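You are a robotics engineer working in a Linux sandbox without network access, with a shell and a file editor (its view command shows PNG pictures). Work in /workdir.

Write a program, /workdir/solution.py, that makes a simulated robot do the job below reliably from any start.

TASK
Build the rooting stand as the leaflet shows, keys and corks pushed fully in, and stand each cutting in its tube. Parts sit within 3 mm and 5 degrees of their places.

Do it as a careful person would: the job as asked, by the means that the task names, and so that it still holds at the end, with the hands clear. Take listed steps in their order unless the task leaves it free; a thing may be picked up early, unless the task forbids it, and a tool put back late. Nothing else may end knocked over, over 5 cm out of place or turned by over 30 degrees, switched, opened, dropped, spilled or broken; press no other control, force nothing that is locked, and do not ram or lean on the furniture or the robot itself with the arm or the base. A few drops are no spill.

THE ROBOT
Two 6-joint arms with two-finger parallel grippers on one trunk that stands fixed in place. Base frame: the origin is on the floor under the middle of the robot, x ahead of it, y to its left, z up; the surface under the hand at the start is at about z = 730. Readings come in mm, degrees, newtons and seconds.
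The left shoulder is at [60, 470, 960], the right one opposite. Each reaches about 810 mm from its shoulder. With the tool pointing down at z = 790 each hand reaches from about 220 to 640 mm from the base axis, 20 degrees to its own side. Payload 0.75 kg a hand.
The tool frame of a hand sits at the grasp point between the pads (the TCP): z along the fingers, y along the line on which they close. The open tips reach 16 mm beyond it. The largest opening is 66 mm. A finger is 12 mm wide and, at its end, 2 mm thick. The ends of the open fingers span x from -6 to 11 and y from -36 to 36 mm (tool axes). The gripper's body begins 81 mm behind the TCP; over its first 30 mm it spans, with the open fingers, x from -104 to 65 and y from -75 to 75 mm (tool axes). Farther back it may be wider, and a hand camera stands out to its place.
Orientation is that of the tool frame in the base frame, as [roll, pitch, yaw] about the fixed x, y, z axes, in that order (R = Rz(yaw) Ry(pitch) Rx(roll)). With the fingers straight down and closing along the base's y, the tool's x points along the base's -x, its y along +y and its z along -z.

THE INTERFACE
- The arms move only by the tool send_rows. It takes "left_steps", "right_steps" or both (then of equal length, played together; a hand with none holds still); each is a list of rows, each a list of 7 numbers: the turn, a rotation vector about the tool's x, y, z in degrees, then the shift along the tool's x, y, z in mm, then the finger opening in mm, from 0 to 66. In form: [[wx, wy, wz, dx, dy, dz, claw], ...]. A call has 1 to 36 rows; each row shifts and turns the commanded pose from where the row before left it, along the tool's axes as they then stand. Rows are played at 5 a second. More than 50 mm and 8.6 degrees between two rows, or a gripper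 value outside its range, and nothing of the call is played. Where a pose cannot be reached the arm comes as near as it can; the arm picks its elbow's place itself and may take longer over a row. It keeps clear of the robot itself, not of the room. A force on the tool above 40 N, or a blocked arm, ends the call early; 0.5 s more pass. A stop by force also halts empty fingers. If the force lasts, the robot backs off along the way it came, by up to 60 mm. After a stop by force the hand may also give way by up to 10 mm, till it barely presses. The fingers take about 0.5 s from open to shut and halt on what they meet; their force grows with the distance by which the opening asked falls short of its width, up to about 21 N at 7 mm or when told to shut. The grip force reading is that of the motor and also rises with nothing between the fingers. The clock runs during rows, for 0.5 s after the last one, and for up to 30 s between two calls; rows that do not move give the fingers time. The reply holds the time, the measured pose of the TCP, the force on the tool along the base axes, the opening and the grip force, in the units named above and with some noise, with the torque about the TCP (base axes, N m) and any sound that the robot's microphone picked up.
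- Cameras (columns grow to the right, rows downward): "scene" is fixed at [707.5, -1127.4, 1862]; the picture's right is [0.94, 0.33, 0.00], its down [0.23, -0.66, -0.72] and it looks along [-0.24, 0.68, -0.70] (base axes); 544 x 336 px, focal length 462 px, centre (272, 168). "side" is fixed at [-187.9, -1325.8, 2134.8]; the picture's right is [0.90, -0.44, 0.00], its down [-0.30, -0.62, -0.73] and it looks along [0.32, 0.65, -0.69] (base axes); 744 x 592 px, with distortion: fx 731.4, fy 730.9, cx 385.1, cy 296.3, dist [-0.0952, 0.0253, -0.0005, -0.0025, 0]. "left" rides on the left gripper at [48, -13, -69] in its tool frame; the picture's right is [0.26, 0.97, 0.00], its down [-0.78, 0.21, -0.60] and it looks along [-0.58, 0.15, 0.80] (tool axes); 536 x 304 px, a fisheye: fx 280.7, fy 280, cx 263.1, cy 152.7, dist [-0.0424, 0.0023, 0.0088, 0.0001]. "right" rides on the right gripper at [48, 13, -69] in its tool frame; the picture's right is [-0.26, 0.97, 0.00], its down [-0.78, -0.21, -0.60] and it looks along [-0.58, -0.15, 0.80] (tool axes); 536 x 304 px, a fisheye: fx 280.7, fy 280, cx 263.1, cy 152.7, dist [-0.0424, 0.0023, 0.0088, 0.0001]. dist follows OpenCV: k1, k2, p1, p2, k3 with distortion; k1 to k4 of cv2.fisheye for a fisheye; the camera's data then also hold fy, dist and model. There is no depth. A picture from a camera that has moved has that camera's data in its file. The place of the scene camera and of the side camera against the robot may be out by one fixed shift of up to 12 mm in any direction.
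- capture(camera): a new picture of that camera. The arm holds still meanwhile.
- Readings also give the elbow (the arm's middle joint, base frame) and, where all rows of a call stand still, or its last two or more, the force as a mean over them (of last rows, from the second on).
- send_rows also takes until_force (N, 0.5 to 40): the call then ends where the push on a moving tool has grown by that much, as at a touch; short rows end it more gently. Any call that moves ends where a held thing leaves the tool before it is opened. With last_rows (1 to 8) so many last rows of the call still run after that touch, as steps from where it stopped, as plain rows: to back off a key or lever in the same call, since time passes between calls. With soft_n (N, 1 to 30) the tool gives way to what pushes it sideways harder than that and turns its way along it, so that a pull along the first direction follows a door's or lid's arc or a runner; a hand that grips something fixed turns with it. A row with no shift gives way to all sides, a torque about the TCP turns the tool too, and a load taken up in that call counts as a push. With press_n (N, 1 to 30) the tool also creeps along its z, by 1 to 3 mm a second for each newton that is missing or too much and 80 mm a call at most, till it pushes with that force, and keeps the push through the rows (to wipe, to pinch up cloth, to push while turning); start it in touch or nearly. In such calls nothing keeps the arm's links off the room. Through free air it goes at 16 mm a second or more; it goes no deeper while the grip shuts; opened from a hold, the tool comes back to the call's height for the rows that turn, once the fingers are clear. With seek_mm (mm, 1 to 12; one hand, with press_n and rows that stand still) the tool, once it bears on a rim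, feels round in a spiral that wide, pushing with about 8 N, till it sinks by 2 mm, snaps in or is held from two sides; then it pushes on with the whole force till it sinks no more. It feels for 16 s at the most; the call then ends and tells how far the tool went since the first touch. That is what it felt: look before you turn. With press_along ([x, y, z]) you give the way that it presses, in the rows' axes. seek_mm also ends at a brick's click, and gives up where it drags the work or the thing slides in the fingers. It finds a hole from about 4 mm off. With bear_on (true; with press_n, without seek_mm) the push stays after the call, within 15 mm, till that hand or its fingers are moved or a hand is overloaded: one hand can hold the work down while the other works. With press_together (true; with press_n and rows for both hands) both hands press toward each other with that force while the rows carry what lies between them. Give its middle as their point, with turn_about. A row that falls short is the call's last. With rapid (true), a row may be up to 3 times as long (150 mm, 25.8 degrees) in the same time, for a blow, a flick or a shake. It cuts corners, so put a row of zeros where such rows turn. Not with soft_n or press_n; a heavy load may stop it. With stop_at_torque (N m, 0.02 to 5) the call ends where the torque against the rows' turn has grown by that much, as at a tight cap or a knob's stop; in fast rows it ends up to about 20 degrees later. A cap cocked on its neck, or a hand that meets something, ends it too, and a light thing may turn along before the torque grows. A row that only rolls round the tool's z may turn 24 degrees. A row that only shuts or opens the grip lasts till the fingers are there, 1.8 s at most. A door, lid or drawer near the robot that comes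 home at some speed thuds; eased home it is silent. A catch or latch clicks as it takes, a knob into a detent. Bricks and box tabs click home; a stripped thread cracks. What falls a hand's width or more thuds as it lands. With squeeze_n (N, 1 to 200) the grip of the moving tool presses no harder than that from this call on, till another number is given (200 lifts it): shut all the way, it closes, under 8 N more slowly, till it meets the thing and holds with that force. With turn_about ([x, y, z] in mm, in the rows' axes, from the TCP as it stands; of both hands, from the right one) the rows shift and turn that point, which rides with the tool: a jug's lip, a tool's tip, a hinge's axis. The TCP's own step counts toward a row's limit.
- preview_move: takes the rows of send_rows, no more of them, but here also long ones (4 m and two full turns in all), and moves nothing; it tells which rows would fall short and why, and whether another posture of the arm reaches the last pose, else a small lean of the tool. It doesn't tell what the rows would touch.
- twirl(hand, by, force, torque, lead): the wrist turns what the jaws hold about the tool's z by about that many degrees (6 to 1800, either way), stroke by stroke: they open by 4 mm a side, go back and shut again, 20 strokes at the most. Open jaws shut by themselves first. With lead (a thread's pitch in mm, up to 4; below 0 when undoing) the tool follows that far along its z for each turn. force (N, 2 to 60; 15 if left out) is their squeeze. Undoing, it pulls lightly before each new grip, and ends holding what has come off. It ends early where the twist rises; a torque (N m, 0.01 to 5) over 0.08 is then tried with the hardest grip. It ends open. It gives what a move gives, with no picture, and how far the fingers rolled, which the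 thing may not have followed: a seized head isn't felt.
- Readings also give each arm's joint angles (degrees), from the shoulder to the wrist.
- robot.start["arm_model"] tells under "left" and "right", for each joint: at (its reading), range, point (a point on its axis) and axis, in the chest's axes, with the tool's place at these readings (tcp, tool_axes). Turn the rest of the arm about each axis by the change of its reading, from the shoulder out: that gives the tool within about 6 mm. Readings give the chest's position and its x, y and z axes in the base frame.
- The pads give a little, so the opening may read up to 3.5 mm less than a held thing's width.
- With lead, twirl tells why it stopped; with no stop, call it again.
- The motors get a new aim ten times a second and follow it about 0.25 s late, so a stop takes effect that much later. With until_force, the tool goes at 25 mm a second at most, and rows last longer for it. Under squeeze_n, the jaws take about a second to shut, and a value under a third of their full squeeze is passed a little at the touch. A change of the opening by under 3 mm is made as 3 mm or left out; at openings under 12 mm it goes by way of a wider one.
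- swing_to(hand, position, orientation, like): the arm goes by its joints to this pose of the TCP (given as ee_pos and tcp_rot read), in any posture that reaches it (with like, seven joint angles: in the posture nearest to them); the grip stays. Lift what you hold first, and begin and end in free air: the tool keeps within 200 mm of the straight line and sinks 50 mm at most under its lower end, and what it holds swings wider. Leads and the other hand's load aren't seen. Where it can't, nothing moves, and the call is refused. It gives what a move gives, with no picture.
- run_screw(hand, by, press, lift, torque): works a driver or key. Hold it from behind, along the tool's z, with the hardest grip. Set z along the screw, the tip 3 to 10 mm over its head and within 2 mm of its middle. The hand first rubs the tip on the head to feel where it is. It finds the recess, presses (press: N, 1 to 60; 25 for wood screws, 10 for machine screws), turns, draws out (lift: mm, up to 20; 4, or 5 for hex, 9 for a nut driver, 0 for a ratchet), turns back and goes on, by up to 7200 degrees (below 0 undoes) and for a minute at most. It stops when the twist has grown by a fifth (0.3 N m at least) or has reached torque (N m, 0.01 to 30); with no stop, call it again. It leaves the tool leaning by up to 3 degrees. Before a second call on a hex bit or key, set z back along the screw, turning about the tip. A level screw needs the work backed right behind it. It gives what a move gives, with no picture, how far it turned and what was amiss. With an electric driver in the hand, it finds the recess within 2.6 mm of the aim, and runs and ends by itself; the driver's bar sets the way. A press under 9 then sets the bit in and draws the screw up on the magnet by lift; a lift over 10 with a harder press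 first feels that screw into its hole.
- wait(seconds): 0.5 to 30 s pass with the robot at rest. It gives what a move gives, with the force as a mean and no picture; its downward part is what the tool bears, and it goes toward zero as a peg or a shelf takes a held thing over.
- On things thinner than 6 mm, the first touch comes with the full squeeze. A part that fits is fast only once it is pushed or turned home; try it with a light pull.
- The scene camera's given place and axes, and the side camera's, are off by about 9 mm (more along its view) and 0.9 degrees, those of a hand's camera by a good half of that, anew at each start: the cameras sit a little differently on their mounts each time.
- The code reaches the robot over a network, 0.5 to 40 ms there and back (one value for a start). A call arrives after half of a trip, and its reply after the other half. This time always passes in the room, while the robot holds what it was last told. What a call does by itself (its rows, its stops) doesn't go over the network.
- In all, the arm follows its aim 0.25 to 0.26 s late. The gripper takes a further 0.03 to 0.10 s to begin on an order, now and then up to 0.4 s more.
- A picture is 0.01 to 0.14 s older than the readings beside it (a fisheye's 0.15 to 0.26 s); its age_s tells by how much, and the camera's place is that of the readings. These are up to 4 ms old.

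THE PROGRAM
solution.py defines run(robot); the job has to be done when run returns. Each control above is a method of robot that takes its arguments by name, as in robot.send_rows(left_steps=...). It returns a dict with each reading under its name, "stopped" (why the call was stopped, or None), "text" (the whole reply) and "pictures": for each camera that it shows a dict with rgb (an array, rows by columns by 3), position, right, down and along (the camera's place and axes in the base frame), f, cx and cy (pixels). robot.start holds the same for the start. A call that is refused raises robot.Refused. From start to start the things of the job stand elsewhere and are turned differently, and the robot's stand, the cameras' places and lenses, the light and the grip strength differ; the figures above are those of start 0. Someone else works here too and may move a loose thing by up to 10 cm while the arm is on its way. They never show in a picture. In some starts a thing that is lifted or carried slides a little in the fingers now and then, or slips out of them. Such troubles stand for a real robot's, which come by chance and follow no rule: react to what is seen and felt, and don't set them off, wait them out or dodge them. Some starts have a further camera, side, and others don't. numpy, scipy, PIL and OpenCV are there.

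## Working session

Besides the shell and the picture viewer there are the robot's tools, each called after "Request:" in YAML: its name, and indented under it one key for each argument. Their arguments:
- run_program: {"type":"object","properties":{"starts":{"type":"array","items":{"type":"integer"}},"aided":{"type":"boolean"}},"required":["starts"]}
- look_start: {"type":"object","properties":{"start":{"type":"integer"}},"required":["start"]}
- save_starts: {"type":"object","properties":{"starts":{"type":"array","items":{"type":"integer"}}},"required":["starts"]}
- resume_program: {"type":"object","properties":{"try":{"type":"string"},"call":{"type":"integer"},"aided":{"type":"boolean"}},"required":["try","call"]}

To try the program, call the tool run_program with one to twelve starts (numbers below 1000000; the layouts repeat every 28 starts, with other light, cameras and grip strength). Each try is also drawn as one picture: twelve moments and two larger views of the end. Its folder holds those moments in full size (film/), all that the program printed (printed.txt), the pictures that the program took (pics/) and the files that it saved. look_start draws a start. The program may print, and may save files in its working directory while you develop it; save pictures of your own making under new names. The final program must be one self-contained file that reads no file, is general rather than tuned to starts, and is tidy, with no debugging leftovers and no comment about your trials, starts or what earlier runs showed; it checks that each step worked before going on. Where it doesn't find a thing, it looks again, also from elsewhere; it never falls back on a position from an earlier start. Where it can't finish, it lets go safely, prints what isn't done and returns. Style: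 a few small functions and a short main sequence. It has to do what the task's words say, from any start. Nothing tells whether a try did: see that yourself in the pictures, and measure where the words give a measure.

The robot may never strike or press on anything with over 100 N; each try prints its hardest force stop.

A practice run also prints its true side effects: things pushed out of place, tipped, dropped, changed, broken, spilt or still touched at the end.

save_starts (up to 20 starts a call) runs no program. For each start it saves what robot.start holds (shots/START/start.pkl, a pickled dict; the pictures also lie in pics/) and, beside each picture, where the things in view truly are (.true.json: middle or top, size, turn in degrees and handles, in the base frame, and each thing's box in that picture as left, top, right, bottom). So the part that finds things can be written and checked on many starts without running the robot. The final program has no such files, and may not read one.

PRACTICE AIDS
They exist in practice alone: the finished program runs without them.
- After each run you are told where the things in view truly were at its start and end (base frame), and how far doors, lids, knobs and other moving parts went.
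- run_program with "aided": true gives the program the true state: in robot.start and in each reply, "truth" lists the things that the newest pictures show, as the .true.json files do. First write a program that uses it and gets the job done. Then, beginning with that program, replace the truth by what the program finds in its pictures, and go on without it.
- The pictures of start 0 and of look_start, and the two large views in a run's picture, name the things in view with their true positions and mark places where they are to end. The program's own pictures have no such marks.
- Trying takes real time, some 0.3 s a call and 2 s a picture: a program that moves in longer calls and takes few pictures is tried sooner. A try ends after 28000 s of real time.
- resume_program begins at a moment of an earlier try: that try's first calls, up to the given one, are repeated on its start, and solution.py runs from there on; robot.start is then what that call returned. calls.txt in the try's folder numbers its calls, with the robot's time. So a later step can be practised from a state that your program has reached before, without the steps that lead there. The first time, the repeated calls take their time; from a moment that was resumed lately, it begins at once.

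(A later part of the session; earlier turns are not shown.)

```bash
cd /workdir; for s in 169 181 182 183 185 186 187 188; do echo "=== $s"; grep "DROP\|FAIL\|lookedfor\|lifted\|located.*rail\|allover\|took.*rail\|NOWAY\|stage\|STOP\|thud" runs/028_start$s/log.txt | awk '/stage 4/{f=1} f' | cut -c1-250; done
```

```text
=== 169
[153] ==== stage 4 cpu 89
[161] located wide rail (409,302,9)t0h-5 TRUE d[-3.  0.  1.]t0
[168] took wide rail m0.81 comfort 0.72 w54 lean 0 left (409,303,9)t0h-4
[169]   line [ 1.  -0.4  2.2 -0.1 -0.4 -0. ] F [ 1.9 -1.3  0.3] STOP stopped in row 6 (left hand): the held thing left the tool; the commanded pose is now the measured one
[179] located wide rail (409,304,9)t1h175 TRUE d[-4. -1.  1.]t0
[179] lookedfor wide rail [193.2 218.7   9.5] z[-0.2 -0.8] h146.0 1.45 TRUE ight[-95.  -1.  57.]t0 ight[95.  1. 57.]t0 
[179] FAIL the wide rail has slipped out of the fingers
[199] located wide rail (410,303,8)t0h-5 TRUE d[-3. -1.  0.]t0
[208] took wide rail m0.82 comfort 0.62 w54 lean 0 left (410,304,10)t0h-5
[209] lifted [194.2 218.2  56. ] z[-0.6 -0. ] h-34.3 TRUE ight[-95.  -1.  57.]t0 ight[95.  1. 57.]t0 
[258] ==== stage 5 cpu 112
[266] located narrow rail (464,221,8)t0h-1 TRUE d[-4. -0.  0.]t0
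[274] took narrow rail m0.76 comfort 0.65 w44 lean 0 left (465,221,9)t0h-1
[275] lifted [201.2 119.5  53.7] z[-0.2  0.2] h-30.5 TRUE ight[-95.  -1.  57.]t0 ight[95. -0. 57.]t0 rail[-0.  0. 47.]t0 
=== 181
[184] ==== stage 4 cpu 114
[192] located wide rail (467,460,9)t0h-179 TRUE d[-3.  6.  1.]t0
[199] took wide rail m0.79 comfort 0.73 w54 lean 0 left (468,460,9)t0h1
[200] lifted [279.8 249.5  55.9] z[0. 0.] h-28.9 TRUE ight[-95.   0.  57.]t0 ight[94. -1. 57.]t0 
[201] DROP wide rail (353,99,124)t2h28 [  2.8  -8.4 124.8] z[-0.2 -2.4] h-1.2
[210] located wide rail (344,97,88)t29h28 TRUE d[4. 3. 3.]t25
[210] lookedfor wide rail [-6.1 -6.  88.7] z[ -7.6 -26.8] h-0.9 1.26 TRUE ight[-92.  -1.  57.]t4 ight[98.  0. 58.]t4 rail[ 6.  6. 90.]t25 
[210] FAIL the wide rail has slipped out of the fingers
[216] located wide rail (345,98,86)t25h28 TRUE d[4. 4. 1.]t25
[222] took wide rail m0.76 comfort 0.09 w54 lean 24 left (344,99,85)t26h-152
[229] lifted [  0.4   0.1 125.2] z[-0.1  0.2] h-179.9 TRUE ight[-95.   0.  57.]t0 ight[95. -1. 57.]t0 rail[  1.  -0. 130.]t1 
[231] DROP wide rail (336,110,123)t5h31 [ -5.6   9.2 123.1] z[-0.  -4.9] h1.9
[232]   pushed (331,107,136)t169h30 [-2.1  2.5  1.9] 66.0 heard: thud
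[232]   grip 66 66.0 heard: thud
[252] FAIL the wide rail isn't to be seen
[301] allover wide rail []
[301] lookedfor wide rail False 1.26 TRUE ight[-95.   0.  57.]t0 ight[95. -1. 57.]t0 
[301] FAIL the wide rail has slipped out of the fingers
[352] FAIL the wide rail isn't to be seen
[402] allover wide rail []
[402] lookedfor wide rail False 0.00 TRUE ight[-95.   0.  57.]t0 ight[95. -1. 57.]t0 
[402] FAIL the wide rail isn't in its place
    pickle.dump([(p.kind.name,p.pose) for p in job.parts],open(f'parts{i}.pkl','wb')); log('==== stage',i,f'cpu {time.process_time()-T0:.0f}'); STAGE[:]=i,0; stages[i]()
=== 182
[191] ==== stage 4 cpu 94
[199] located wide rail (565,298,9)t0h-1 TRUE d[-4.  2.  1.]t0
[206] took wide rail m0.81 comfort 0.47 w54 lean 0 left (566,297,8)t0h-1
[207] lifted [257.2 174.6  52. ] z[-0.1  0.1] h-31.6 TRUE ight[95.  1. 57.]t0 ight[-94.  -1.  57.]t0 
[207] FAIL the arm has no clear way
[208] lifted [257.6 175.   96.4] z[-0.1 -0.1] h-31.3 TRUE ight[95.  1. 57.]t0 ight[-94.  -1.  57.]t0 
[249] located wide rail (570,297,8)t0h-2 TRUE d[-3.  2. -0.]t0
[257] took wide rail m0.77 comfort 0.42 w54 lean 0 left (569,296,7)t0h178
[258] lifted [260.  173.2  52.4] z[-0.5  0.2] h147.6 TRUE ight[95.  1. 57.]t0 ight[-94.  -1.  57.]t0 
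[259] DROP wide rail (421,54,127)t5h34 [  8.7  39.4 127. ] z[ 0.1 -4.8] h3.6
[269] located wide rail (378,85,8)t8h17 TRUE d[-5.  0.  2.]t172
[269] lookedfor wide rail [-13.2  88.4   7.5] z[-6.5  4.3] h-13.6 1.40 TRUE ight[95.  1. 57.]t0 ight[-94.  -1.  57.]t0 
[269] FAIL the wide rail has slipped out of the fingers
[288] located wide rail (378,86,8)t7h17 TRUE d[-4.  1.  2.]t172
[288] FAIL the wide rail can't be reached
[308] located wide rail (378,86,7)t7h-163 TRUE d[-4.  1.  1.]t172
[308] FAIL the wide rail can't be reached
[330] located wide rail (378,87,9)t7h17 TRUE d[-4.  2.  3.]t172
[330] FAIL the wide rail can't be reached
[350] located wide rail (379,87,9)t8h-163 TRUE d[-4.  2.  2.]t172
[350] FAIL the wide rail can't be reached
    pickle.dump([(p.kind.name,p.pose) for p in job.parts],open(f'parts{i}.pkl','wb')); log('==== stage',i,f'cpu {time.process_time()-T0:.0f}'); STAGE[:]=i,0; stages[i]()
=== 183
[156] ==== stage 4 cpu 89
[164] located wide rail (462,349,8)t0h-1 TRUE d[ 3. -2. -0.]t0
[173] took wide rail m0.81 comfort 0.61 w54 lean 0 left (461,350,9)t0h-1
[174] lifted [266.6 224.2  53. ] z[ 0.1 -0.2] h-31.0 TRUE ight[-95.  -1.  57.]t0 ight[95.  0. 57.]t0 
[175] DROP wide rail (347,19,128)t2h30 [  1.1  -2.1 127.2] z[ 0.  -2.2] h-0.1
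[185] located wide rail (346,16,69)t22h31 TRUE d[-2. -4.  0.]t23
[185] lookedfor wide rail [-1.4 -3.8 67.9] z[  0.3 -21.5] h0.4 1.30 TRUE ight[-95.  -0.  57.]t0 ight[95.  0. 57.]t0 rail[-1.  3. 73.]t23 
[185] FAIL the wide rail has slipped out of the fingers
[191] located wide rail (348,16,68)t23h31 TRUE d[-0. -5. -0.]t23
[197] took wide rail m0.77 comfort 0.28 w54 lean 25 right (347,17,69)t23h31
[205] lifted [ -0.9   0.7 118. ] z[ 0.4 -0.2] h0.0 TRUE ight[-95.  -0.  57.]t0 ight[96. -0. 57.]t0 rail[  1.  -1. 123.]t1 
[207] DROP wide rail (339,24,128)t10h31 [ -2.8   7.6 127.5] z[-0.4  9.9] h0.8
[216] located wide rail (318,78,2)t0h-149 TRUE d[-0. -3.  2.]t180
[216] lookedfor wide rail [ 6.7 65.   1.6] z[-0.3 -0. ] h-179.4 1.30 TRUE ight[-95.   1.  57.]t0 ight[96. -0. 57.]t0 
[216] FAIL the wide rail has slipped out of the fingers
[235] located wide rail (318,80,2)t3h-150 TRUE d[-1. -1.  2.]t180
[235] FAIL the wide rail can't be reached
[255] located wide rail (318,81,2)t0h31 TRUE d[-0. -0.  2.]t180
[255] FAIL the wide rail can't be reached
[276] located wide rail (318,81,1)t0h-149 TRUE d[-0. -0.  1.]t180
[276] FAIL the wide rail can't be reached
[296] located wide rail (318,80,2)t0h-149 TRUE d[-0. -1.  2.]t180
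[296] FAIL the wide rail can't be reached
    pickle.dump([(p.kind.name,p.pose) for p in job.parts],open(f'parts{i}.pkl','wb')); log('==== stage',i,f'cpu {time.process_time()-T0:.0f}'); STAGE[:]=i,0; stages[i]()
=== 185
[200] ==== stage 4 cpu 100
[208] located wide rail (503,318,10)t0h-1 TRUE d[2. 3. 2.]t0
[215] took wide rail m0.79 comfort 0.73 w54 lean 0 left (504,317,8)t0h179
[216] lifted [247.5 208.1  51.5] z[ 0.3 -0.4] h150.4 TRUE ight[95. -0. 57.]t0 ight[-95.  -1.  57.]t0 
[217] DROP wide rail (390,20,122)t3h32 [  3.9   2.1 120.5] z[ 0.  -3.4] h3.1
[227] located wide rail (354,73,18)t4h-151 TRUE d[ 4. -5. 14.]t176
[227] lookedfor wide rail [-2.6 66.2 16.4] z[ 3.6 -2.3] h-179.6 1.45 TRUE ight[95. -0. 57.]t0 ight[-95.  -1.  57.]t0 
[227] FAIL the wide rail has slipped out of the fingers
[246] located wide rail (354,79,6)t3h-154 TRUE d[4. 1. 2.]t176
[246] FAIL the wide rail can't be reached
[266] located wide rail (353,79,8)t4h-154 TRUE d[3. 1. 4.]t176
[266] FAIL the wide rail can't be reached
[286] located wide rail (353,79,7)t3h26 TRUE d[3. 1. 3.]t176
[286] FAIL the wide rail can't be reached
[306] located wide rail (353,80,7)t6h26 TRUE d[3. 1. 3.]t176
[306] FAIL the wide rail can't be reached
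[326] located wide rail (353,81,8)t4h26 TRUE d[3. 3. 4.]t176
[333] FAIL the wide rail has been moved, or something is in the fingers' way
    pickle.dump([(p.kind.name,p.pose) for p in job.parts],open(f'parts{i}.pkl','wb')); log('==== stage',i,f'cpu {time.process_time()-T0:.0f}'); STAGE[:]=i,0; stages[i]()
=== 186
[159] ==== stage 4 cpu 86
[167] located wide rail (523,403,9)t0h0 TRUE d[ 3. -1.  1.]t0
[174] took wide rail m0.81 comfort 0.80 w54 lean 0 left (524,403,9)t0h-0
[175] lifted [293.  231.2  54.3] z[-0.1 -0.1] h-30.1 TRUE ight[95. -0. 57.]t0 ight[-95.  -1.  57.]t0 
[176] DROP wide rail (386,57,124)t4h30 [ -0.3   0.4 124.9] z[-0.3  3.8] h-0.2
[186] located wide rail (387,55,43)t1h-150 TRUE d[ 3. -2.  1.]t0
[186] lookedfor wide rail [ 0.5 -1.6 43.6] z[ 0.5 -0.3] h179.8 1.33 TRUE ight[95. -0. 57.]t0 ight[-96.  -0.  57.]t0 rail[-1. -0. 47.]t0 
[186] FAIL the wide rail has slipped out of the fingers
[206] ==== stage 5 cpu 98
[213] located narrow rail (523,323,11)t0h180 TRUE d[ 3. -1.  3.]t0
[220] took narrow rail m0.75 comfort 0.93 w44 lean 0 left (523,324,9)t0h0
[221] lifted [252.2 161.7  54.1] z[-0.2  0.1] h-29.9 TRUE ight[95. -0. 57.]t0 ight[-96.  -0.  57.]t0 rail[-1. -0. 47.]t0 
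[222] DROP narrow rail (385,57,128)t4h30 [ -1.1   0.5 127.7] z[0.1 4. ] h0.1
[233] located narrow rail (388,56,76)t1h30 TRUE d[ 3. -2. -0.]t0
[233] lookedfor narrow rail [ 0.9 -0.8 76. ] z[ 0.1 -0.6] h-0.1 1.24 TRUE ight[95. -0. 57.]t0 ight[-96.  -0.  57.]t0 rail[-1. -0. 47.]t0 rail[ 0.  0. 81.]t0 
[233] FAIL the narrow rail has slipped out of the fingers
=== 187
[238] ==== stage 4 cpu 121
[246] located wide rail (469,308,10)t0h-1 TRUE d[ 1. -1.  2.]t0
[253] took wide rail m0.79 comfort 0.32 w54 lean 0 left (468,307,9)t0h-1
[254] lifted [215.4 209.2  55. ] z[0.  0.1] h-31.6 TRUE ight[-95.  -1.  57.]t0 ight[95.  1. 57.]t0 
[255] DROP wide rail (395,10,126)t6h-151 [  2.9 -10.  126. ] z[-0.2  5.8] h179.0
[256]   pushed (391,9,141)t174h29 [-4.4  5.9  0.8] 66.0 heard: thud
[256]   grip 66 66.0 heard: thud
[265] located wide rail (428,-53,1)t0h36 TRUE d[ 2. -3.  1.]t180
[265] lookedfor wide rail [ -0.3 -81.2   1.8] z[-0.   0.1] h6.0 1.44 TRUE ight[-95.  -1.  57.]t0 ight[96.  0. 57.]t0 
[265] FAIL the wide rail has slipped out of the fingers
[283] located wide rail (428,-53,-0)t0h36 TRUE d[ 2. -3. -0.]t180
[293] took wide rail m0.81 comfort 0.12 w54 lean 10 right (427,-52,1)t0h-143
[294] lifted [ -3.4 -77.6  42.8] z[0.5 0.2] h-173.7 TRUE ight[-95.  -1.  57.]t0 ight[96.  0. 57.]t0 
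[295] DROP wide rail (378,24,122)t8h-149 [ -6.5  12.  121.4] z[ 0.3 -7.8] h-179.6
[304] located wide rail (307,66,15)t18h-162 TRUE d[ 7. -6. 13.]t170
[304] lookedfor wide rail [-47.2  84.6  14.8] z[-5.7 16.3] h167.7 1.44 TRUE ight[-95.  -1.  57.]t0 ight[96.  0. 57.]t0 
[304] FAIL the wide rail has slipped out of the fingers
[322] located wide rail (302,69,5)t10h19 TRUE d[ 3. -4.  3.]t170
[331] took wide rail m0.76 comfort 0.81 w54 lean 3 left (299,71,3)t10h18
[332] lifted [-51.6  92.8  47.2] z[-8.9  5.2] h-12.2 TRUE ight[-95.  -1.  57.]t0 ight[96.  0. 57.]t0 
[385] ==== stage 5 cpu 173
[393] located narrow rail (540,218,10)t0h-176 TRUE d[ 1. -2.  2.]t0
[403] took narrow rail m0.73 comfort 0.76 w44 lean 0 left (538,219,8)t0h4
[404] lifted [231.8  98.   53.2] z[ 0.3 -0.3] h-26.1 TRUE ight[-95.  -1.  57.]t0 ight[95. -0. 57.]t0 rail[-0. -1. 47.]t180 
[405] DROP narrow rail (395,9,122)t4h32 [  2.2 -10.5 123.3] z[-0.2  3.9] h1.9
[416] located narrow rail (431,-44,3)t2h29 TRUE d[ 2. -2.  3.]t180
[416] lookedfor narrow rail [  7.1 -74.4   3.8] z[ 1.3 -0.9] h-1.7 1.33 TRUE ight[-95.  -1.  57.]t0 ight[95.  1. 57.]t0 rail[-0. -1. 47.]t180 
[416] FAIL the narrow rail has slipped out of the fingers
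[434] located narrow rail (430,-44,1)t0h-151 TRUE d[ 1. -2.  1.]t180
[444] took narrow rail m0.76 comfort 0.00 w44 lean 0 right (428,-43,0)t0h-151
[445] lifted [  1.4 -69.3  44.8] z[-0.2 -0.1] h178.9 TRUE ight[-96.  -1.  57.]t0 ight[95. -0. 57.]t0 rail[-0. -1. 47.]t180 
[446] DROP narrow rail (379,28,120)t4h32 [ -4.3  14.1 120.4] z[-0.1  4.3] h1.6
[456] located narrow rail (348,89,6)t4h38 TRUE d[ 1. -3. -0.]t4
[456] lookedfor narrow rail [ 0.2 82.4  6.4] z[-2.  -3.9] h8.0 1.33 TRUE ight[-95.  -1.  57.]t0 ight[95. -0. 57.]t0 rail[-0. -1. 47.]t180 
[456] FAIL the narrow rail has slipped out of the fingers
[475] located narrow rail (348,90,6)t4h38 TRUE d[ 1. -3.  0.]t4
[485] took narrow rail m0.69 comfort 0.35 w44 lean 17 left (348,89,8)t4h38
[486] lifted [ 2.5 84.2 51.6] z[-2.5 -2.9] h7.4 TRUE ight[-95.  -1.  57.]t0 ight[95. -0. 57.]t0 rail[-0. -1. 47.]t180 
=== 188
[156] ==== stage 4 cpu 87
[164] located wide rail (450,462,9)t0h179 TRUE d[-2. -1.  1.]t0
[173] took wide rail m0.81 comfort 0.73 w54 lean 0 left (451,462,10)t0h-1
[174] lifted [267.7 251.3  57.9] z[-0.3  0.2] h-30.7 TRUE ight[95.  1. 57.]t0 ight[-95.  -1.  57.]t0 
[175] DROP wide rail (354,112,124)t9h30 [  7.3  -2.6 123.2] z[-0.2  8.6] h-0.0
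[184] located wide rail (393,50,24)t0h18 TRUE d[-4.  4.  9.]t143
[184] lookedfor wide rail [ 10.6 -76.1  23.7] z[-0.2  0. ] h-12.3 1.28 TRUE ight[95.  1. 57.]t0 ight[-95.  -1.  57.]t0 
[184] FAIL the wide rail has slipped out of the fingers
[203] located wide rail (383,39,18)t37h-160 TRUE d[-15.  -4.   2.]t143
[203] FAIL the wide rail can't be reached
[223] located wide rail (396,43,18)t37h-160 TRUE d[-2. -0.  2.]t143
[223] FAIL the wide rail can't be reached
[243] located wide rail (397,43,17)t37h-160 TRUE d[-1. -0.  1.]t143
[243] FAIL the wide rail can't be reached
[263] located wide rail (397,43,17)t37h-160 TRUE d[-1. -0.  1.]t143
[263] FAIL the wide rail can't be reached
[283] located wide rail (396,42,17)t39h-160 TRUE d[-2. -1.  0.]t143
[283] FAIL the wide rail can't be reached
    pickle.dump([(p.kind.name,p.pose) for p in job.parts],open(f'parts{i}.pkl','wb')); log('==== stage',i,f'cpu {time.process_time()-T0:.0f}'); STAGE[:]=i,0; stages[i]()
```

```bash
cd /workdir; wc -l src/*.py w/x_dev.py; cat w/cfg.json; ls runs | tail -30
```

```text
   196 src/a_geom.py
   147 src/b_parts.py
   174 src/c_view.py
   161 src/d_arm.py
   254 src/e_find.py
   259 src/f_plan.py
   593 src/g_job.py
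   143 w/x_dev.py
  1927 total
{"dump": 1, "cap": 900, "stop": 6, "fall": {"180": {"4": [[-1, 0, 5, 2, 0], [-2, -5, 9, -6, -1]], "5": [[2, 0, 9, -1, 0], [-2, 1, 9, 1, 0]]}, "181": {"4": [[2, -10, 8, 2, -1], [-6, 9, 6, 5, 2]], "5": [[3, 10, 5, 7, 0], [5, 9, 3, -9, -1]]}, "182": {"4": [[9, -2, 7, -5, 0], [10, 40, 6, 5, 4]], "5": [[3, 16, 9, 12, 1], [-6, 14, 10, 10, 1]]}, "183": {"4": [[1, -3, 9, 2, 0], [-2, 4, 10, -10, 1]], "5": [[0, -3, 4, 6, 1], [-2, 1, 2, 5, 0]]}, "184": {"4": [[5, 12, 6, 12, -1], [-5, 2, 2, -7, 0]], "5": [[1, -8, 2, 9, -1], [6, 10, 5, -1, 0]]}, "185": {"4": [[3, 4, 6, 3, 3], [0, -3, 8, -6, -2]], "5": [[9, 1, 6, -12, -1], [15, -35, 6, 5, -5]]}, "186": {"4": [[1, 0, 7, -4, 0], [1, -5, 2, 4, 1]], "5": [[-1, 0, 7, -4, 0], [70, 45, 6, 0, 10]]}, "187": {"4": [[3, -11, 7, 6, -1], [-3, 7, 4, -8, 0]], "5": [[2, -10, 5, -4, 2], [-1, 9, 3, -4, 1]]}, "188": {"4": [[7, -2, 4, -9, 0], [110, 90, 10, 0, -10]], "5": [[6, 5, 8, -4, -3], [-4, 11, 4, -4, -1]]}}, "shove": {"180": [60, -30, 10], "184": [20, 25, -12]}}025_start151
025_start153
025_start160
025_start163
025_start164
025_start166
026_start168
026_start169
026_start170
026_start171
026_start172
026_start173
026_start174
026_start175
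026_start176
026_start177
026_start178
026_start179
028_start168
028_start169
028_start170
028_start180
028_start181
028_start182
028_start183
028_start184
028_start185
028_start186
028_start187
028_start188
```

```bash
cd /workdir; cat src/g_job.py
```

```text
# ---------------------------------------------------------------- the job

SURVEY = np.radians([
    [15, 5, 95, 15, 45, -150], [20, 25, 70, -15, 80, -135], [30, 35, 45, 0, 95, -135], [55, 10, 95, -30, 55, -150],
    [45, 15, 80, -30, 70, -60], [25, 15, 80, 15, 75, 15], [10, -15, 115, 15, 95, 15], [60, 40, 40, 0, 115, 30],
    [40, 5, 95, 0, 65, 60], [60, 40, 50, -15, 55, 135], [40, 45, 35, 15, 85, 105], [5, 15, 90, 30, 50, 135]])
PARK = np.radians([-20, -15, 100, 0, 85, 0])
MIRROR = {"left": np.array([-1, 1, 1, -1, 1, -1]), "right": 1}

# A part's place in the base's frame and the way back out of it. It goes in by stages, each from where along that way
# it may catch to where it is safely past that, and may be let go at loose.
Step = namedtuple("Step", "kind place way stages loose")
ENDS = [turn(z=a) for a in (0, np.pi)]
UPRIGHT_STEPS = [Step(UPRIGHT, shift(x, 0, 6.6), UP, [(13.4, 0)], 0) for x in MORTISES[::-1]]
RAIL_STEPS = [Step(WIDE_RAIL, shift(z=42.8), UP, [(64.6, 57), (32.8, 25), (22, 0)], 0),
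              Step(NARROW_RAIL, shift(z=75.8), UP, [(31.6, 24), (21, 0)], 0)]
KEY_STEPS = [Step(KEY, end @ shift(-95.2, 0, 86.8), -end[:3, 0], [(28.1, 18)], 13) for end in ENDS]
TUBE_STEPS = [Step(TUBE, shift(x, 0, 6), UP, [(79.8, 67)], 2) for x in SOCKETS[::-1]]
CORK_STEPS = [Step(CORK, shift(x, 0, 96), UP, [(10, 3)], 1.5) for x in SOCKETS[::-1]]
CUTTING_STEPS = [Step(kind, shift(x, 0, 8.5) @ turn(z=60 * DEG), UP, [(108.5, 92)], 15) for kind, x in zip(CUTTINGS, SOCKETS[::-1])]
FRAME_STEPS = UPRIGHT_STEPS + RAIL_STEPS
STEPS = FRAME_STEPS + KEY_STEPS + TUBE_STEPS + CORK_STEPS + CUTTING_STEPS


class Job:
    """The two arms and all that is known about the things on the table."""

    def __init__(self, robot):
        self.parts, self.sounds, self.variation, self.troubled = [PLATFORM], [], 0, False
        self.arms = [Arm(robot, side, self.sounds) for side in SHOULDERS]
        self.arms[0].partner, self.arms[1].partner = self.arms[::-1]

    def others(self, part):
        return [p for p in self.parts if p is not part]

    def with_fitted(self, part):
        return [part, *(p for p in self.parts if p.holder is part)]

    def loose(self, *kinds):
        return [p for p in self.parts if p.kind in kinds and not p.holder]

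    def held(self):
        return [p for p in self.parts if p.holder in self.arms]

    def off_place(self, part, step, anchor):
        """How far a part lies out along the way into its place, and how far beside that way."""
        off = apply(inv(anchor.pose), part.middle) - apply(step.place, part.kind.middle)
        return off @ step.way, norm(np.cross(off, step.way))

    def step_near(self, part, before):
        """The step whose way in the part lies on, at most so far before it begins."""
        for step in STEPS:
            out, aside = self.off_place(part, step, self.base)
            if step.kind is part.kind and -10 < out < step.stages[0][0] + before and aside < 15:
                return step

    def hangs(self, part):
        """Whether the part is a rail that is on the uprights, but short of its place."""
        step = part.kind in RAILS and self.step_near(part, 15)
        return step and self.off_place(part, step, self.base)[0] > 4

    def feel_hold(self):
        """Makes sure that nothing has left the fingers. What has may have dropped into its place, or has to be found."""
        for part in self.held():
            if part.holder.width < part.width / 2:
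                self.release(part, min(part.width + 12, 66))
                if step := part.kind not in RAILS and self.step_near(part, 0):
                    part.put(self.base.pose @ step.place, self.base)
                else:
                    self.look_for(part)
                raise Failed(f"the {part.kind.name} has slipped out of the fingers")

    def travel(self, arm, joints):
        """Takes an arm to these joint angles, if there is a clear way; tells whether it has got there."""
        for _ in range(2):
            arm.renew_aim()
            path = route(arm, joints, self.parts)
            played = path is not None and arm.follow(path)
            self.feel_hold()
            arrived = arm.miss(tool_pose(arm.side, joints)) < 15
            if arrived or not played:
                break
        return arrived

    def park(self, arm):
        """Takes an arm out of the way, if need be after the other one or after raising the hand."""
        def home(which):
            joints = PARK * MIRROR[which.side]
            return abs(which.joints - joints).max() < 5 * DEG or self.travel(which, joints)

        if not (home(arm) or home(arm.partner) and home(arm) or arm.line(shift(z=60) @ arm.pose) and home(arm)):
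            raise Failed("the arm has no clear way back")

    def go(self, arm, target):
        self.park(arm.partner)
        if joint_room(arm.side, target) < -3 or not self.travel(arm, joints_for(arm.side, target)):
            raise Failed("the arm has no clear way")

    def look_from(self, arm, postures):
        return [arm.look() for joints in postures if self.travel(arm, joints)]

    def look_at(self, place, distance):
        arm = self.arms[int(place[1] < 70)]
        self.park(arm.partner)
        arm.grip(66)
        return self.look_from(arm, viewpoints(arm, place, place, distance, 3, self.parts)) or [arm.look()]

    def watch(self, arm, place, anchor, count):
        """Pictures of a place and what lies around it by the other hand, from so many new sides, and then by this one."""
        watcher, beside = arm.partner, place + 70 * unit(anchor.middle - place)
        watcher.grip(66)
        views = self.look_from(watcher, viewpoints(watcher, place, beside, 220, count, self.parts, .5))
        return [*(views or [watcher.look()]), arm.look()]

    def look_around(self):
        """Pictures of the whole table from both hands, each time from a little elsewhere."""
        views = []
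        for arm in self.arms:
            self.park(arm.partner)
            arm.grip(66)
            views += self.look_from(arm, SURVEY * MIRROR[arm.side] + RANDOM.uniform(-1, 1, SURVEY.shape) * self.variation)
        self.variation = 5 * DEG
        return views

    def survey(self):
        """Looks over the table with both hands, and finds everything on it."""
        views = self.look_around()
        parts = calibrate(self.arms, views)
        self.base, left, right = parts[0], parts[3].middle[1], parts[4].middle[1]
        self.edge, self.lane, self.lane_width = table_edge(views), (left + right) / 2, left - right - 220
        parts += search(UPRIGHT, views, parts[:3], (300, 700, left - 130, left), 2)
        for kind, area in ((LEAFLET, (620, 850, -300, 200)), (TRAY, (300, 700, -650, -300))):
            parts += search(kind, views, parts, area, sure=False)
        parts += [Part(GAP, shift(self.edge, 0, TABLE)), Part(CLUTTER, parts[3].pose)]
        for kind, count in (*((kind, 1) for kind in CUTTINGS), (KEY, 2), (CORK, 3), (TUBE, 3)):
            across = (left - 260, left + 115) if kind is KEY else (right - 160, left - 100)
            parts += search(kind, views, parts, (self.edge, 780, *across), count)
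        self.parts += parts
        for part in self.loose(*CUTTINGS):
            part.give = 10

    def locate(self, part):
        """Looks closely at a loose part, and farther around if it has been moved; gives the close views."""
        kind, others, close = part.kind, self.others(part), 130 + part.kind.size / 2
        for distance, reach in ((close, 35), (340, 140), (close, 35)):
            x, y, _ = part.middle
            views = self.look_at(part.middle, distance)
            masks = {v: v.unexplained([] if kind in CUTTINGS else others, kind.glass) for v in views}
            found = [refit(kind, part.pose, masks, others), *search(kind, views, others, (x - reach, x + reach, y - reach, y + reach))]
            best = max(found, key=lambda p: (p.seen, p.score))
            if best.seen:
                if norm(best.middle - part.middle) > 10:
                    part.misses = []
                part.right_way *= best.pose[:3, 2] @ part.pose[:3, 2]
                part.put(best.pose)
                if distance == close:
                    if kind is TUBE:
                        self.find_mouth(part, views)
                    return views
        if part is not self.base:
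            self.parts.remove(part)
        raise Failed(f"the {kind.name} isn't to be seen")

    def find_mouth(self, tube, views):
        """Sets a tube's pose the right way round, and how sure that is. One that was found standing or leaning has its mouth up."""
        ends, upright = (tube.pose, tube.pose @ END_FOR_END), tube.pose[2, 2]
        if tube.origin is None:
            tube.right_way = np.interp(upright, (-.5, -.1, .1, .5), (-2, 0, 0, 2))
        for i in range(5 if abs(upright) < .5 else 0):
            tube.right_way += sum(closed_look(ends[0], view) - closed_look(ends[1], view) for view in views)
            if abs(tube.right_way) > .25 or i == 4:
                break
            views = self.look_at(ends[i % 2][:3, 3], 115)
        tube.put(ends[int(tube.right_way < 0)])
        tube.right_way = abs(tube.right_way)

    def look_all_over(self, kind):
        """Looks over the whole table for a part that is missing."""
        found = search(kind, self.look_around(), self.parts, (self.edge, 780, -600, 480))
        self.parts += found
        return found

    def look_for(self, part):
        """Looks for a part that has got away, nearby and then all over. If it lies nowhere, it may be in the stand."""
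        kind, step = part.kind, self.step_near(part, 25)
        kind.allow_falls()
        part.put(resting(kind, pose(part.pose[:3, :3])[None], part.middle)[0])
        part.right_way = min(part.right_way, .3)
        with suppress(Failed):
            self.locate(part)
        if part not in self.parts and not self.look_all_over(kind) and step:
            self.parts.append(Part(kind, self.base.pose @ step.place, self.base))

    def way_off(self, arm, tool):
        """The shift that draws the open fingers off from this pose with the most room."""
        ends = retreats(tool)
        room = np.minimum(hand_room(arm.side, ends, np.full(2, arm.opening), self.parts), (4, 3.9))
        return (ends[room.argmax()] - tool)[:3, 3]

    def leave(self, arm, opening):
        arm.grip(opening)
        arm.line(shift(*self.way_off(arm, arm.pose)) @ arm.pose)

    def take(self, part, move, views):
        """Pinches a part, with two looks at it on the way in."""
        if not move.comfort:
            raise Failed(f"the {part.kind.name} can't be reached")
        arm = move.arm
        arm.grip(move.opening)
        back = self.way_off(arm, move.start @ move.grasp)
        part.misses.append(move.start @ move.grasp)
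        self.go(arm, shift(*back) @ move.start @ move.grasp)
        part.put(move.start, mm=2, degrees=part.kind.tilts(move.start) * 3 + .3)
        for share, tolerance, tries in ((.5, 3, 2), (0, 1.5, 4)):
            views = [*views, arm.look()]
            adjust(views, [part], [part.slack, *(v.hand_slack for v in views[:-1])], self.parts)
            part.match = adjust(views[-1:], [part], [part.slack], self.parts, (1,))
            there = part.match > .48 - .08 * len(part.misses) - .1 * (part.kind is UPRIGHT)
            if not there or arm.settle(shift(*back * share) @ part.pose @ move.grasp, tolerance, tries) > 5 + 6 * share:
                self.leave(arm, move.opening)
                raise Failed(f"the {part.kind.name} has been moved, or something is in the fingers' way")
        along_pads = (inv(arm.pose) @ part.pose @ move.grasp)[:3, 3] * [1, 0, 1]
        arm.grip(0)
        if abs(arm.width + 1 - move.width) > 3:
            self.leave(arm, move.opening)
            part.kind.allow_falls()
            raise Failed(f"the {part.kind.name} isn't between the fingers")
        part.put(arm.pose @ shift(*along_pads) @ inv(move.grasp), arm)
        part.width, part.misses, part.give = arm.width, [], 0
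        if part.origin is None or not self.hangs(part):
            part.origin = part.pose
        self.sounds.clear()

    def release(self, part, opening, holder=None):
        arm = part.holder
        part.put(part.pose, holder, .5, .5)
        self.leave(arm, opening)

    def track_anchor(self, anchor, views, spread=(8, 8, 3)):
        """Finds the stand or a mat as it lies to the hand in the last of these views."""
        for view in views[:-1]:
            view.hand_slack.keep(1.5, .2)
        track(self.with_fitted(level(anchor, 0)), views, self.parts, anchor.pose, spread, (2.5, 2.5, 1), (.3, .3, 1.5), .62)
        for view in views:
            view.hand_slack.keep(0, 0)

    def sight(self, part, anchor, count):
        """Finds the held part and what it goes into; the free hand looks from so many new sides, or more if need be."""
        arm = part.holder
        for sides in (count, 2, 2):
            self.feel_hold()
            views = self.watch(arm, part.pose[:3, 3], anchor, sides)
            self.track_anchor(anchor, views)
            if anchor.match > .6:
                break
        track([part], views, self.parts, arm.pose @ PAD @ turn(x=np.pi / 2), (7, 7, 10), (2, 2, 1), (1.5, 1.5, 4), .7)
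        return views

    def insert(self, part, anchor, step):
        """Brings the held part before its place and eases it in; where it catches, looks and tries again."""
        arm, depth, sideways = part.holder, step.stages[0][0], int(step.way[2] < .5)
        ends = np.outer(MORTISES, (part.kind in RAILS, 0, 0))

        def tool(out, aside=(0, 0, 0)):
            return anchor.pose @ shift(*step.way * out + aside) @ step.place @ inv(part.pose) @ arm.pose

        def offset(points=(0, 0, 0)):
            return apply(inv(anchor.pose) @ part.pose - step.place, points)

        def left():
            return offset() @ step.way

        def astray():
            return norm(np.cross(offset(), step.way)) > 5 or anchor.match < .55

        def back_off(out):
            arm.line(shift(*anchor.pose[:3, :3] @ step.way * (out - left())) @ arm.pose)
            self.feel_hold()

        def wiggle(out):
            across = np.cross(step.way, (0, 1, 0))
            ring = [tool(out, np.cos(a) * across * 1.2 + (0, 2.2 * np.sin(a), 0)) for a in np.arange(1, 11) * np.pi / 4]
            arm.follow(joints_for(arm.side, np.array([*ring, tool(out)])), touching=True)
            self.feel_hold()

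        def ease(entry, until):
            stalls = 0
            while left() > until + .5 and stalls < 2 + sideways:
                before, urge = left(), 2.5 * stalls * sideways
                goal = max(before - (4 if before > entry - 12 else 6), until - 1.5)
                arm.line(tool(goal - urge), touching=True)
                self.feel_hold()
                if before - left() < .3 * (before - goal):
                    if left() < until + 2:
                        break
< truncated lines 298-308 >
...)) and left() < entry + 5:
                back_off(entry + 5)
            elif left() > depth + 6:
                arm.line(tool(left() + 3, 6 * sideways * UP))
                arm.line(tool(depth + 5, 3 * sideways * UP))
            arm.settle(tool(min(left(), entry) + 3), 1, 4)
            ease(entry, past)
            self.sight(part, anchor, attempt % 2 * 2)
            ahead = [stage for stage in step.stages if max(offset(ends) @ step.way) > stage[1] + 4 or astray()]
            if not ahead:
                return ease(entry, step.loose if past else left())
        back_off(depth + 12)
        raise Failed(f"the {part.kind.name} won't go in")

    def lift(self, part):
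        """Lifts the held part until it is clear. A rail on the uprights is levelled first, so that it doesn't bind."""
        arm, heights = part.holder, np.arange(45, 130, 20)
        if self.hangs(part):
            self.sight(part, self.base, 2)
            top = apply(part.pose, part.kind.solid.corners)[:, 2].max() - TABLE
            for z in (top - 8, max(top, 120)):
                arm.line(part.nearest(self.base.pose @ shift(z=z)) @ inv(part.pose) @ arm.pose, 4, touching=True)
                self.feel_hold()
        else:
            room = part_room(part.kind, np.array([shift(z=z) @ part.pose for z in heights]), self.others(part))
            arm.line(shift(z=heights[np.argmax(room > 2)]) @ arm.pose)
            self.feel_hold()

    def set_down(self, part, place):
        """Lowers the held part to a place on the table, on a mat or in a rack."""
        mat = min(self.loose(LEFT_MAT, RIGHT_MAT), key=lambda p: norm(p.middle - place[:3, 3]))
        racked = part_room(part.kind, shift(6, 6, 6) @ place[None], [mat])[0] < 0
        self.insert(part, mat, Step(part.kind, inv(mat.pose) @ place, UP, [(34, 0) if racked else (9, 6)], 0))

    def work_at(self, poses, opening, ranks=(1,)):
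        """Takes the fingertips of the arm that finds it easiest to a little before the easiest of these poses; gives both."""
        poses = poses.reshape(-1, 4, 4) @ shift(-4.5, 0, -13)
        ease = np.array([comfort(arm.side, poses, np.full(len(poses), opening), [], self.parts) for arm in self.arms])
        if not ease.any():
            raise Failed("there is no room for the hand")
        i, j = np.unravel_index((ease * np.repeat(ranks, len(poses) // len(ranks))).argmax(), ease.shape)
        arm, on_base = self.arms[i], inv(self.base.pose) @ poses[j]
        arm.grip(opening)
        self.go(arm, poses[j] @ shift(z=-25))
        self.track_anchor(self.base, [arm.look()])
        return arm, self.base.pose @ on_base

    def work_over(self, step, height, opening):
        """Brings the fingertips down to just over this height above a step's place; gives the arm and its pose at that height."""
        leans = spin(1, np.pi + np.radians([0, -12, 12, -24, 24]))
        arm, target = self.work_at(self.base.pose @ step.place @ shift(z=height) @ circle(24)[:, None] @ leans, opening)
        arm.settle(shift(z=2) @ target, 1.2)
        return arm, target

    def squeeze_key(self, step, out):
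        """Gently pinches the key's head and the upright together; if the fingers meet the key's tip, again and higher up."""
        tilts = self.base.pose @ step.place @ shift(6.2, 0, 13.5) @ spin(1, np.radians([0, -8, -20]))
        pinches = tilts @ shift(-14.2 - max(out - 15, 0)) @ turn(z=np.pi / 2)
        leans = np.array([shift(z=4 * abs(np.sin(a))) @ turn(y=np.pi + a) for a in np.radians(range(-75, 76, 15))])
        arm, target = self.work_at(pinches[:, None, None] @ leans[:, None] @ circle(2), min(2 * out + 40, 66), (1, .7, .5))
        arm.settle(target @ shift(z=-10), 2)
        for higher, force in ((0, 12), (2, 200)):
            arm.settle(shift(z=higher) @ target, 1.2, 3)
            arm.grip(0, 5)
            arm.send([arm.aim] * 4, squeeze_n=force)
            pinched = arm.width
            arm.grip(pinched + 12, 12)
            if pinched < 30:
                break
        self.leave(arm, arm.opening)
        return arm

    def press_cork(self, step, out):
        """Presses the cork down with the fingertips on its rim."""
        arm, target = self.work_over(step, 23 + max(out, 0), 17)
        arm.line(shift(z=-4) @ target, touching=True)
        arm.send([arm.aim] * 10, press_n=25, press_along=(-UP @ arm.pose[:3, :3]).tolist())
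        arm.line(shift(z=35) @ arm.pose, touching=True)
        arm.renew_aim()
        return arm

    def feel_mouth(self, tube, step):
        """Dips the shut fingertips into a tube in the stand. If it is closed at the top, it is taken out to be turned."""
        if tube.pose[2, 2] > 0:
            arm, target = self.work_over(step, 101, 0)
            arm.line(shift(z=-10) @ target, 4, touching=True)
            depth = (target - arm.pose)[2, 3]
            arm.line(shift(z=35) @ arm.pose)
            tube.right_way = 2 if depth > 5 else .2
        if tube.right_way < 1:
            tube.put(self.base.pose @ step.place @ END_FOR_END)
            self.set_aside(tube, self.aside(tube, self.putting(step, self.base.pose)), [])
            raise Failed("the tube was the wrong way up")

    def check(self, part, step, arm):
        """How far a part has yet to go into its place. Where it seems not to be there, it is looked at again."""
        expected = inv(self.base.pose) @ part.pose
        farthest = step.loose + (14 if part.kind is KEY else 4 if part.kind in RAILS else 8)
        widest = 14 if part.kind in CUTTINGS else 4
        for beside in (arm, None, None):
            part.put(self.base.pose @ expected, self.base)
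            views = self.watch(beside, part.middle, self.base, 1) if beside else self.look_at(part.middle, 190)
            self.track_anchor(self.base, views)
            place = self.base.pose @ step.place
            track([part], views, self.parts, place @ turn(x=np.pi / 2 * step.way[2]), 1 + 9 * abs(step.way[[0, 2, 1]]), 2, 3, .68)
            part.put(part.pose, self.base, .5, .5)
            out, aside = self.off_place(part, step, self.base)
            if shows(part, place, views) and -10 < out < farthest and aside < widest:
                return out
        part.put(self.base.pose @ step.place)
        self.look_for(part)
        raise Failed(f"the {part.kind.name} isn't in its place")

    def seat(self, part, step, arm):
        """Makes sure that a part is in its place, a key fully in and a cork snapped home; gives the pushes that it took."""
        for pushes in range(5):
            out = self.check(part, step, arm)
            if part.kind is KEY and out > 1.7 + .2 * pushes:
                arm = self.squeeze_key(step, out)
            elif part.kind is CORK and self.sounds.count("snap") <= self.sounds.count("pop") and (pushes < 3 or out > 2):
                arm = self.press_cork(step, out)
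            else:
                if part.kind is TUBE and part.right_way < .5:
                    self.feel_mouth(part, step)
                return pushes
            part.put(self.base.pose @ step.place, self.base)
        raise Failed(f"the {part.kind.name} won't go fully in")

    def aside(self, part, putting, keep_free=()):
        """The best move that takes a part to where it is out of the way and easier to take on to its place."""
        others = self.others(part)
        return stopover(self.arms, part, putting, free_spots(part.kind, [*others, *keep_free], self.edge), others)

    def set_aside(self, part, move, views):
        self.take(part, move, views)
        self.lift(part)
        self.set_down(part, move.end)
        self.release(part, move.opening)

    def putting(self, step, base):
        """How comfortably each grasp lets a part go in the stand. A key is best watched from behind."""
        way = base[:3, :3] @ step.way * (step.stages[0][0] + 12 - step.loose)
        place = base @ shift(*step.way * step.loose) @ step.place
        putting, *askew = (reachings(self.arms, Part(step.kind, place @ turn(z=a * DEG)), self.parts, (way, way + 10 * UP))
                           for a in ((0, -20, 20) if step.kind in CUTTINGS else (0,)))
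        for arm, other in itertools.product(self.arms, askew):
            (values, ends), (more, more_ends) = putting[arm], other[arm]
            better = more / 4 > values
            values[better], ends[better] = more[better] / 4, more_ends[better]
        if step.kind is KEY:
            for values, _ in putting.values():
                values[[grasp.tool[0, 0] > -.5 for grasp in grasps(KEY)]] /= 2
        return putting

    def base_way(self):
        """Poses that lead the base, turning midway between the mats, to where both arms can work on it."""
        start = self.base.pose
        place = shift(max(345, self.edge + 100), np.clip(20, self.lane - 32, self.lane + 32), TABLE) @ turn(z=30 * DEG)
        stations = np.r_[[start], glide(start, self.base.nearest(place), 30)]
        leeway = np.maximum(self.lane_width / 2 - apply(stations, BASE.solid.corners)[..., 1].max(1) + stations[:, 1, 3], 0)
        beyond = stations[:, 1, 3] - np.clip(stations[:, 1, 3], self.lane - leeway, self.lane + leeway)
        stations[:, 1, 3] -= beyond - np.linspace(beyond[0], beyond[-1], 31)
        return stations

    def base_is_placed(self):
        return norm(self.base.pose[:2, 3] - self.base_way()[-1, :2, 3]) < 20 and self.base.pose[1, 0] > .3

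    def move_base(self):
        """Draws the base to where it is built on, after clearing its way."""
        base, swept = self.base, [Part(BASE, M) for M in self.base_way()[::3]]
        for part in self.loose(KEY, TUBE, CORK):
            outline = apply(part.pose, np.concatenate(part.kind.solid.frames))
            if BASE.solid.distance(apply(inv(self.base_way()), outline)).min() < 10:
                views, step = self.locate(part), next(s for s in STEPS if s.kind is part.kind)
                self.set_aside(part, self.aside(part, self.putting(step, swept[-1].pose), swept), views)
        views = self.locate(base)
        move = drag(self.arms, self.base_way()[::6], self.others(base))
        self.take(base, move, views)
        way = self.base_way()
        move.arm.follow(joints_for(move.arm.side, shift(z=2) @ way[1:] @ move.grasp))
        self.feel_hold()
        move.arm.line(way[-1] @ move.grasp)
        self.release(base, move.opening)
        self.locate(base)
        if base.pose[0, 0] < 0:
            base.put(base.pose @ turn(z=np.pi))
        if not self.base_is_placed():
            raise Failed("the base hasn't come along")

    def find_base(self):
        """Finds the stand again if the last look didn't show it well. A bare base that has been moved is drawn back."""
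        if self.base.match < .6:
            self.track_anchor(self.base, self.look_at(self.base.middle, 300), (45, 45, 8))
        if self.with_fitted(self.base) == [self.base] and not self.base_is_placed():
            self.move_base()

    def fetch(self, step):
        """Picks up a part for this step, by way of other places if it lies awkwardly; gives it and the move."""
        kind, putting = step.kind, self.putting(step, self.base.pose)

        def direct(part):
            return best_move(grasps(kind), reachings(self.arms, part, self.others(part)), putting)

        part = max(self.loose(kind), key=lambda p: direct(p).comfort)
        for haste in np.array([1, 3, 9, 27, 1000]) * (10 if kind in CUTTINGS else 1):
            views, move = self.locate(part), direct(part)
            if move.comfort * haste > .1 or move.comfort * haste > (aside := self.aside(part, putting)).comfort:
                self.take(part, move, views)
                self.lift(part)
                return part, move
            self.set_aside(part, aside, views)
        raise Failed(f"the {kind.name} can't be taken so that it goes in")

    def part_at(self, step):
        """The part that is in a step's place, if any. Where no such part lies anywhere else, that is the place to look."""
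        for part in self.parts:
            if part.kind is step.kind and self.step_near(part, 0) is step and not self.hangs(part):
                return part
        if not (self.loose(step.kind) or self.look_all_over(step.kind)):
            self.parts.append(Part(step.kind, self.base.pose @ step.place, self.base))
            return self.parts[-1]

    def fit(self, step):
        """Brings a part to its place in the stand, unless one is there, and sees that it sits well.

        A rail that has given trouble may have upset the uprights, so these are looked at before it is tried again.
        """
        self.find_base()
        if self.troubled and step.kind in RAILS and not any(map(self.hangs, self.parts)):
            for upright in UPRIGHT_STEPS:
                self.fit(upright)
        part, arm = self.part_at(step), None
        if part is None:
            part, move = self.fetch(step)
            arm, place = move.arm, shift(*-step.way * step.loose) @ inv(self.base.pose) @ move.end
            self.insert(part, self.base, step._replace(place=place))
            self.release(part, move.opening, self.base)
            if step.kind is not KEY:
                part.put(self.base.pose @ place, self.base)
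        return self.seat(part, step, arm)

    def go_over_keys(self):
        """The keys sit loosely, and a jolt may shake one out, so they are gone over till both have stayed in."""
        for i, step in enumerate(3 * KEY_STEPS):
            if not self.attempt(self.fit, step) and i:
                break

    def put_back(self):
        """Puts whatever a hand holds down where it was taken from."""
        for part in self.held():
            with suppress(Failed):
                self.lift(part)
                self.set_down(part, part.origin)
            if part.holder:
                self.release(part, min(part.width + 12, 66))

    def attempt(self, action, *arguments):
        """Does one step of the job, and begins it again where it fails."""
        for tries_left in range(5, -1, -1):
            self.troubled = tries_left < 5
            try:
                return action(*arguments)
            except Failed as trouble:
                print(f"Trouble: {trouble}.")
                self.put_back()
                if not tries_left:
                    raise


def run(robot):
    job, done = Job(robot), 0
    try:
        job.attempt(job.survey)
        job.attempt(job.move_base)
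        for steps in (FRAME_STEPS + KEY_STEPS, TUBE_STEPS + CORK_STEPS, CUTTING_STEPS):
            for step in steps:
                job.attempt(job.fit, step)
                done += 1
            job.go_over_keys()
        print("The stand is built, and each cutting stands in its tube.")
    except (Failed, robot.Refused):
        job.put_back()
        print("Not done:", *(f"{step.kind.name}," for step in STEPS[done:]), "the last check of the keys.")
    for arm in job.arms:
        with suppress(Failed):
            job.park(arm)
```

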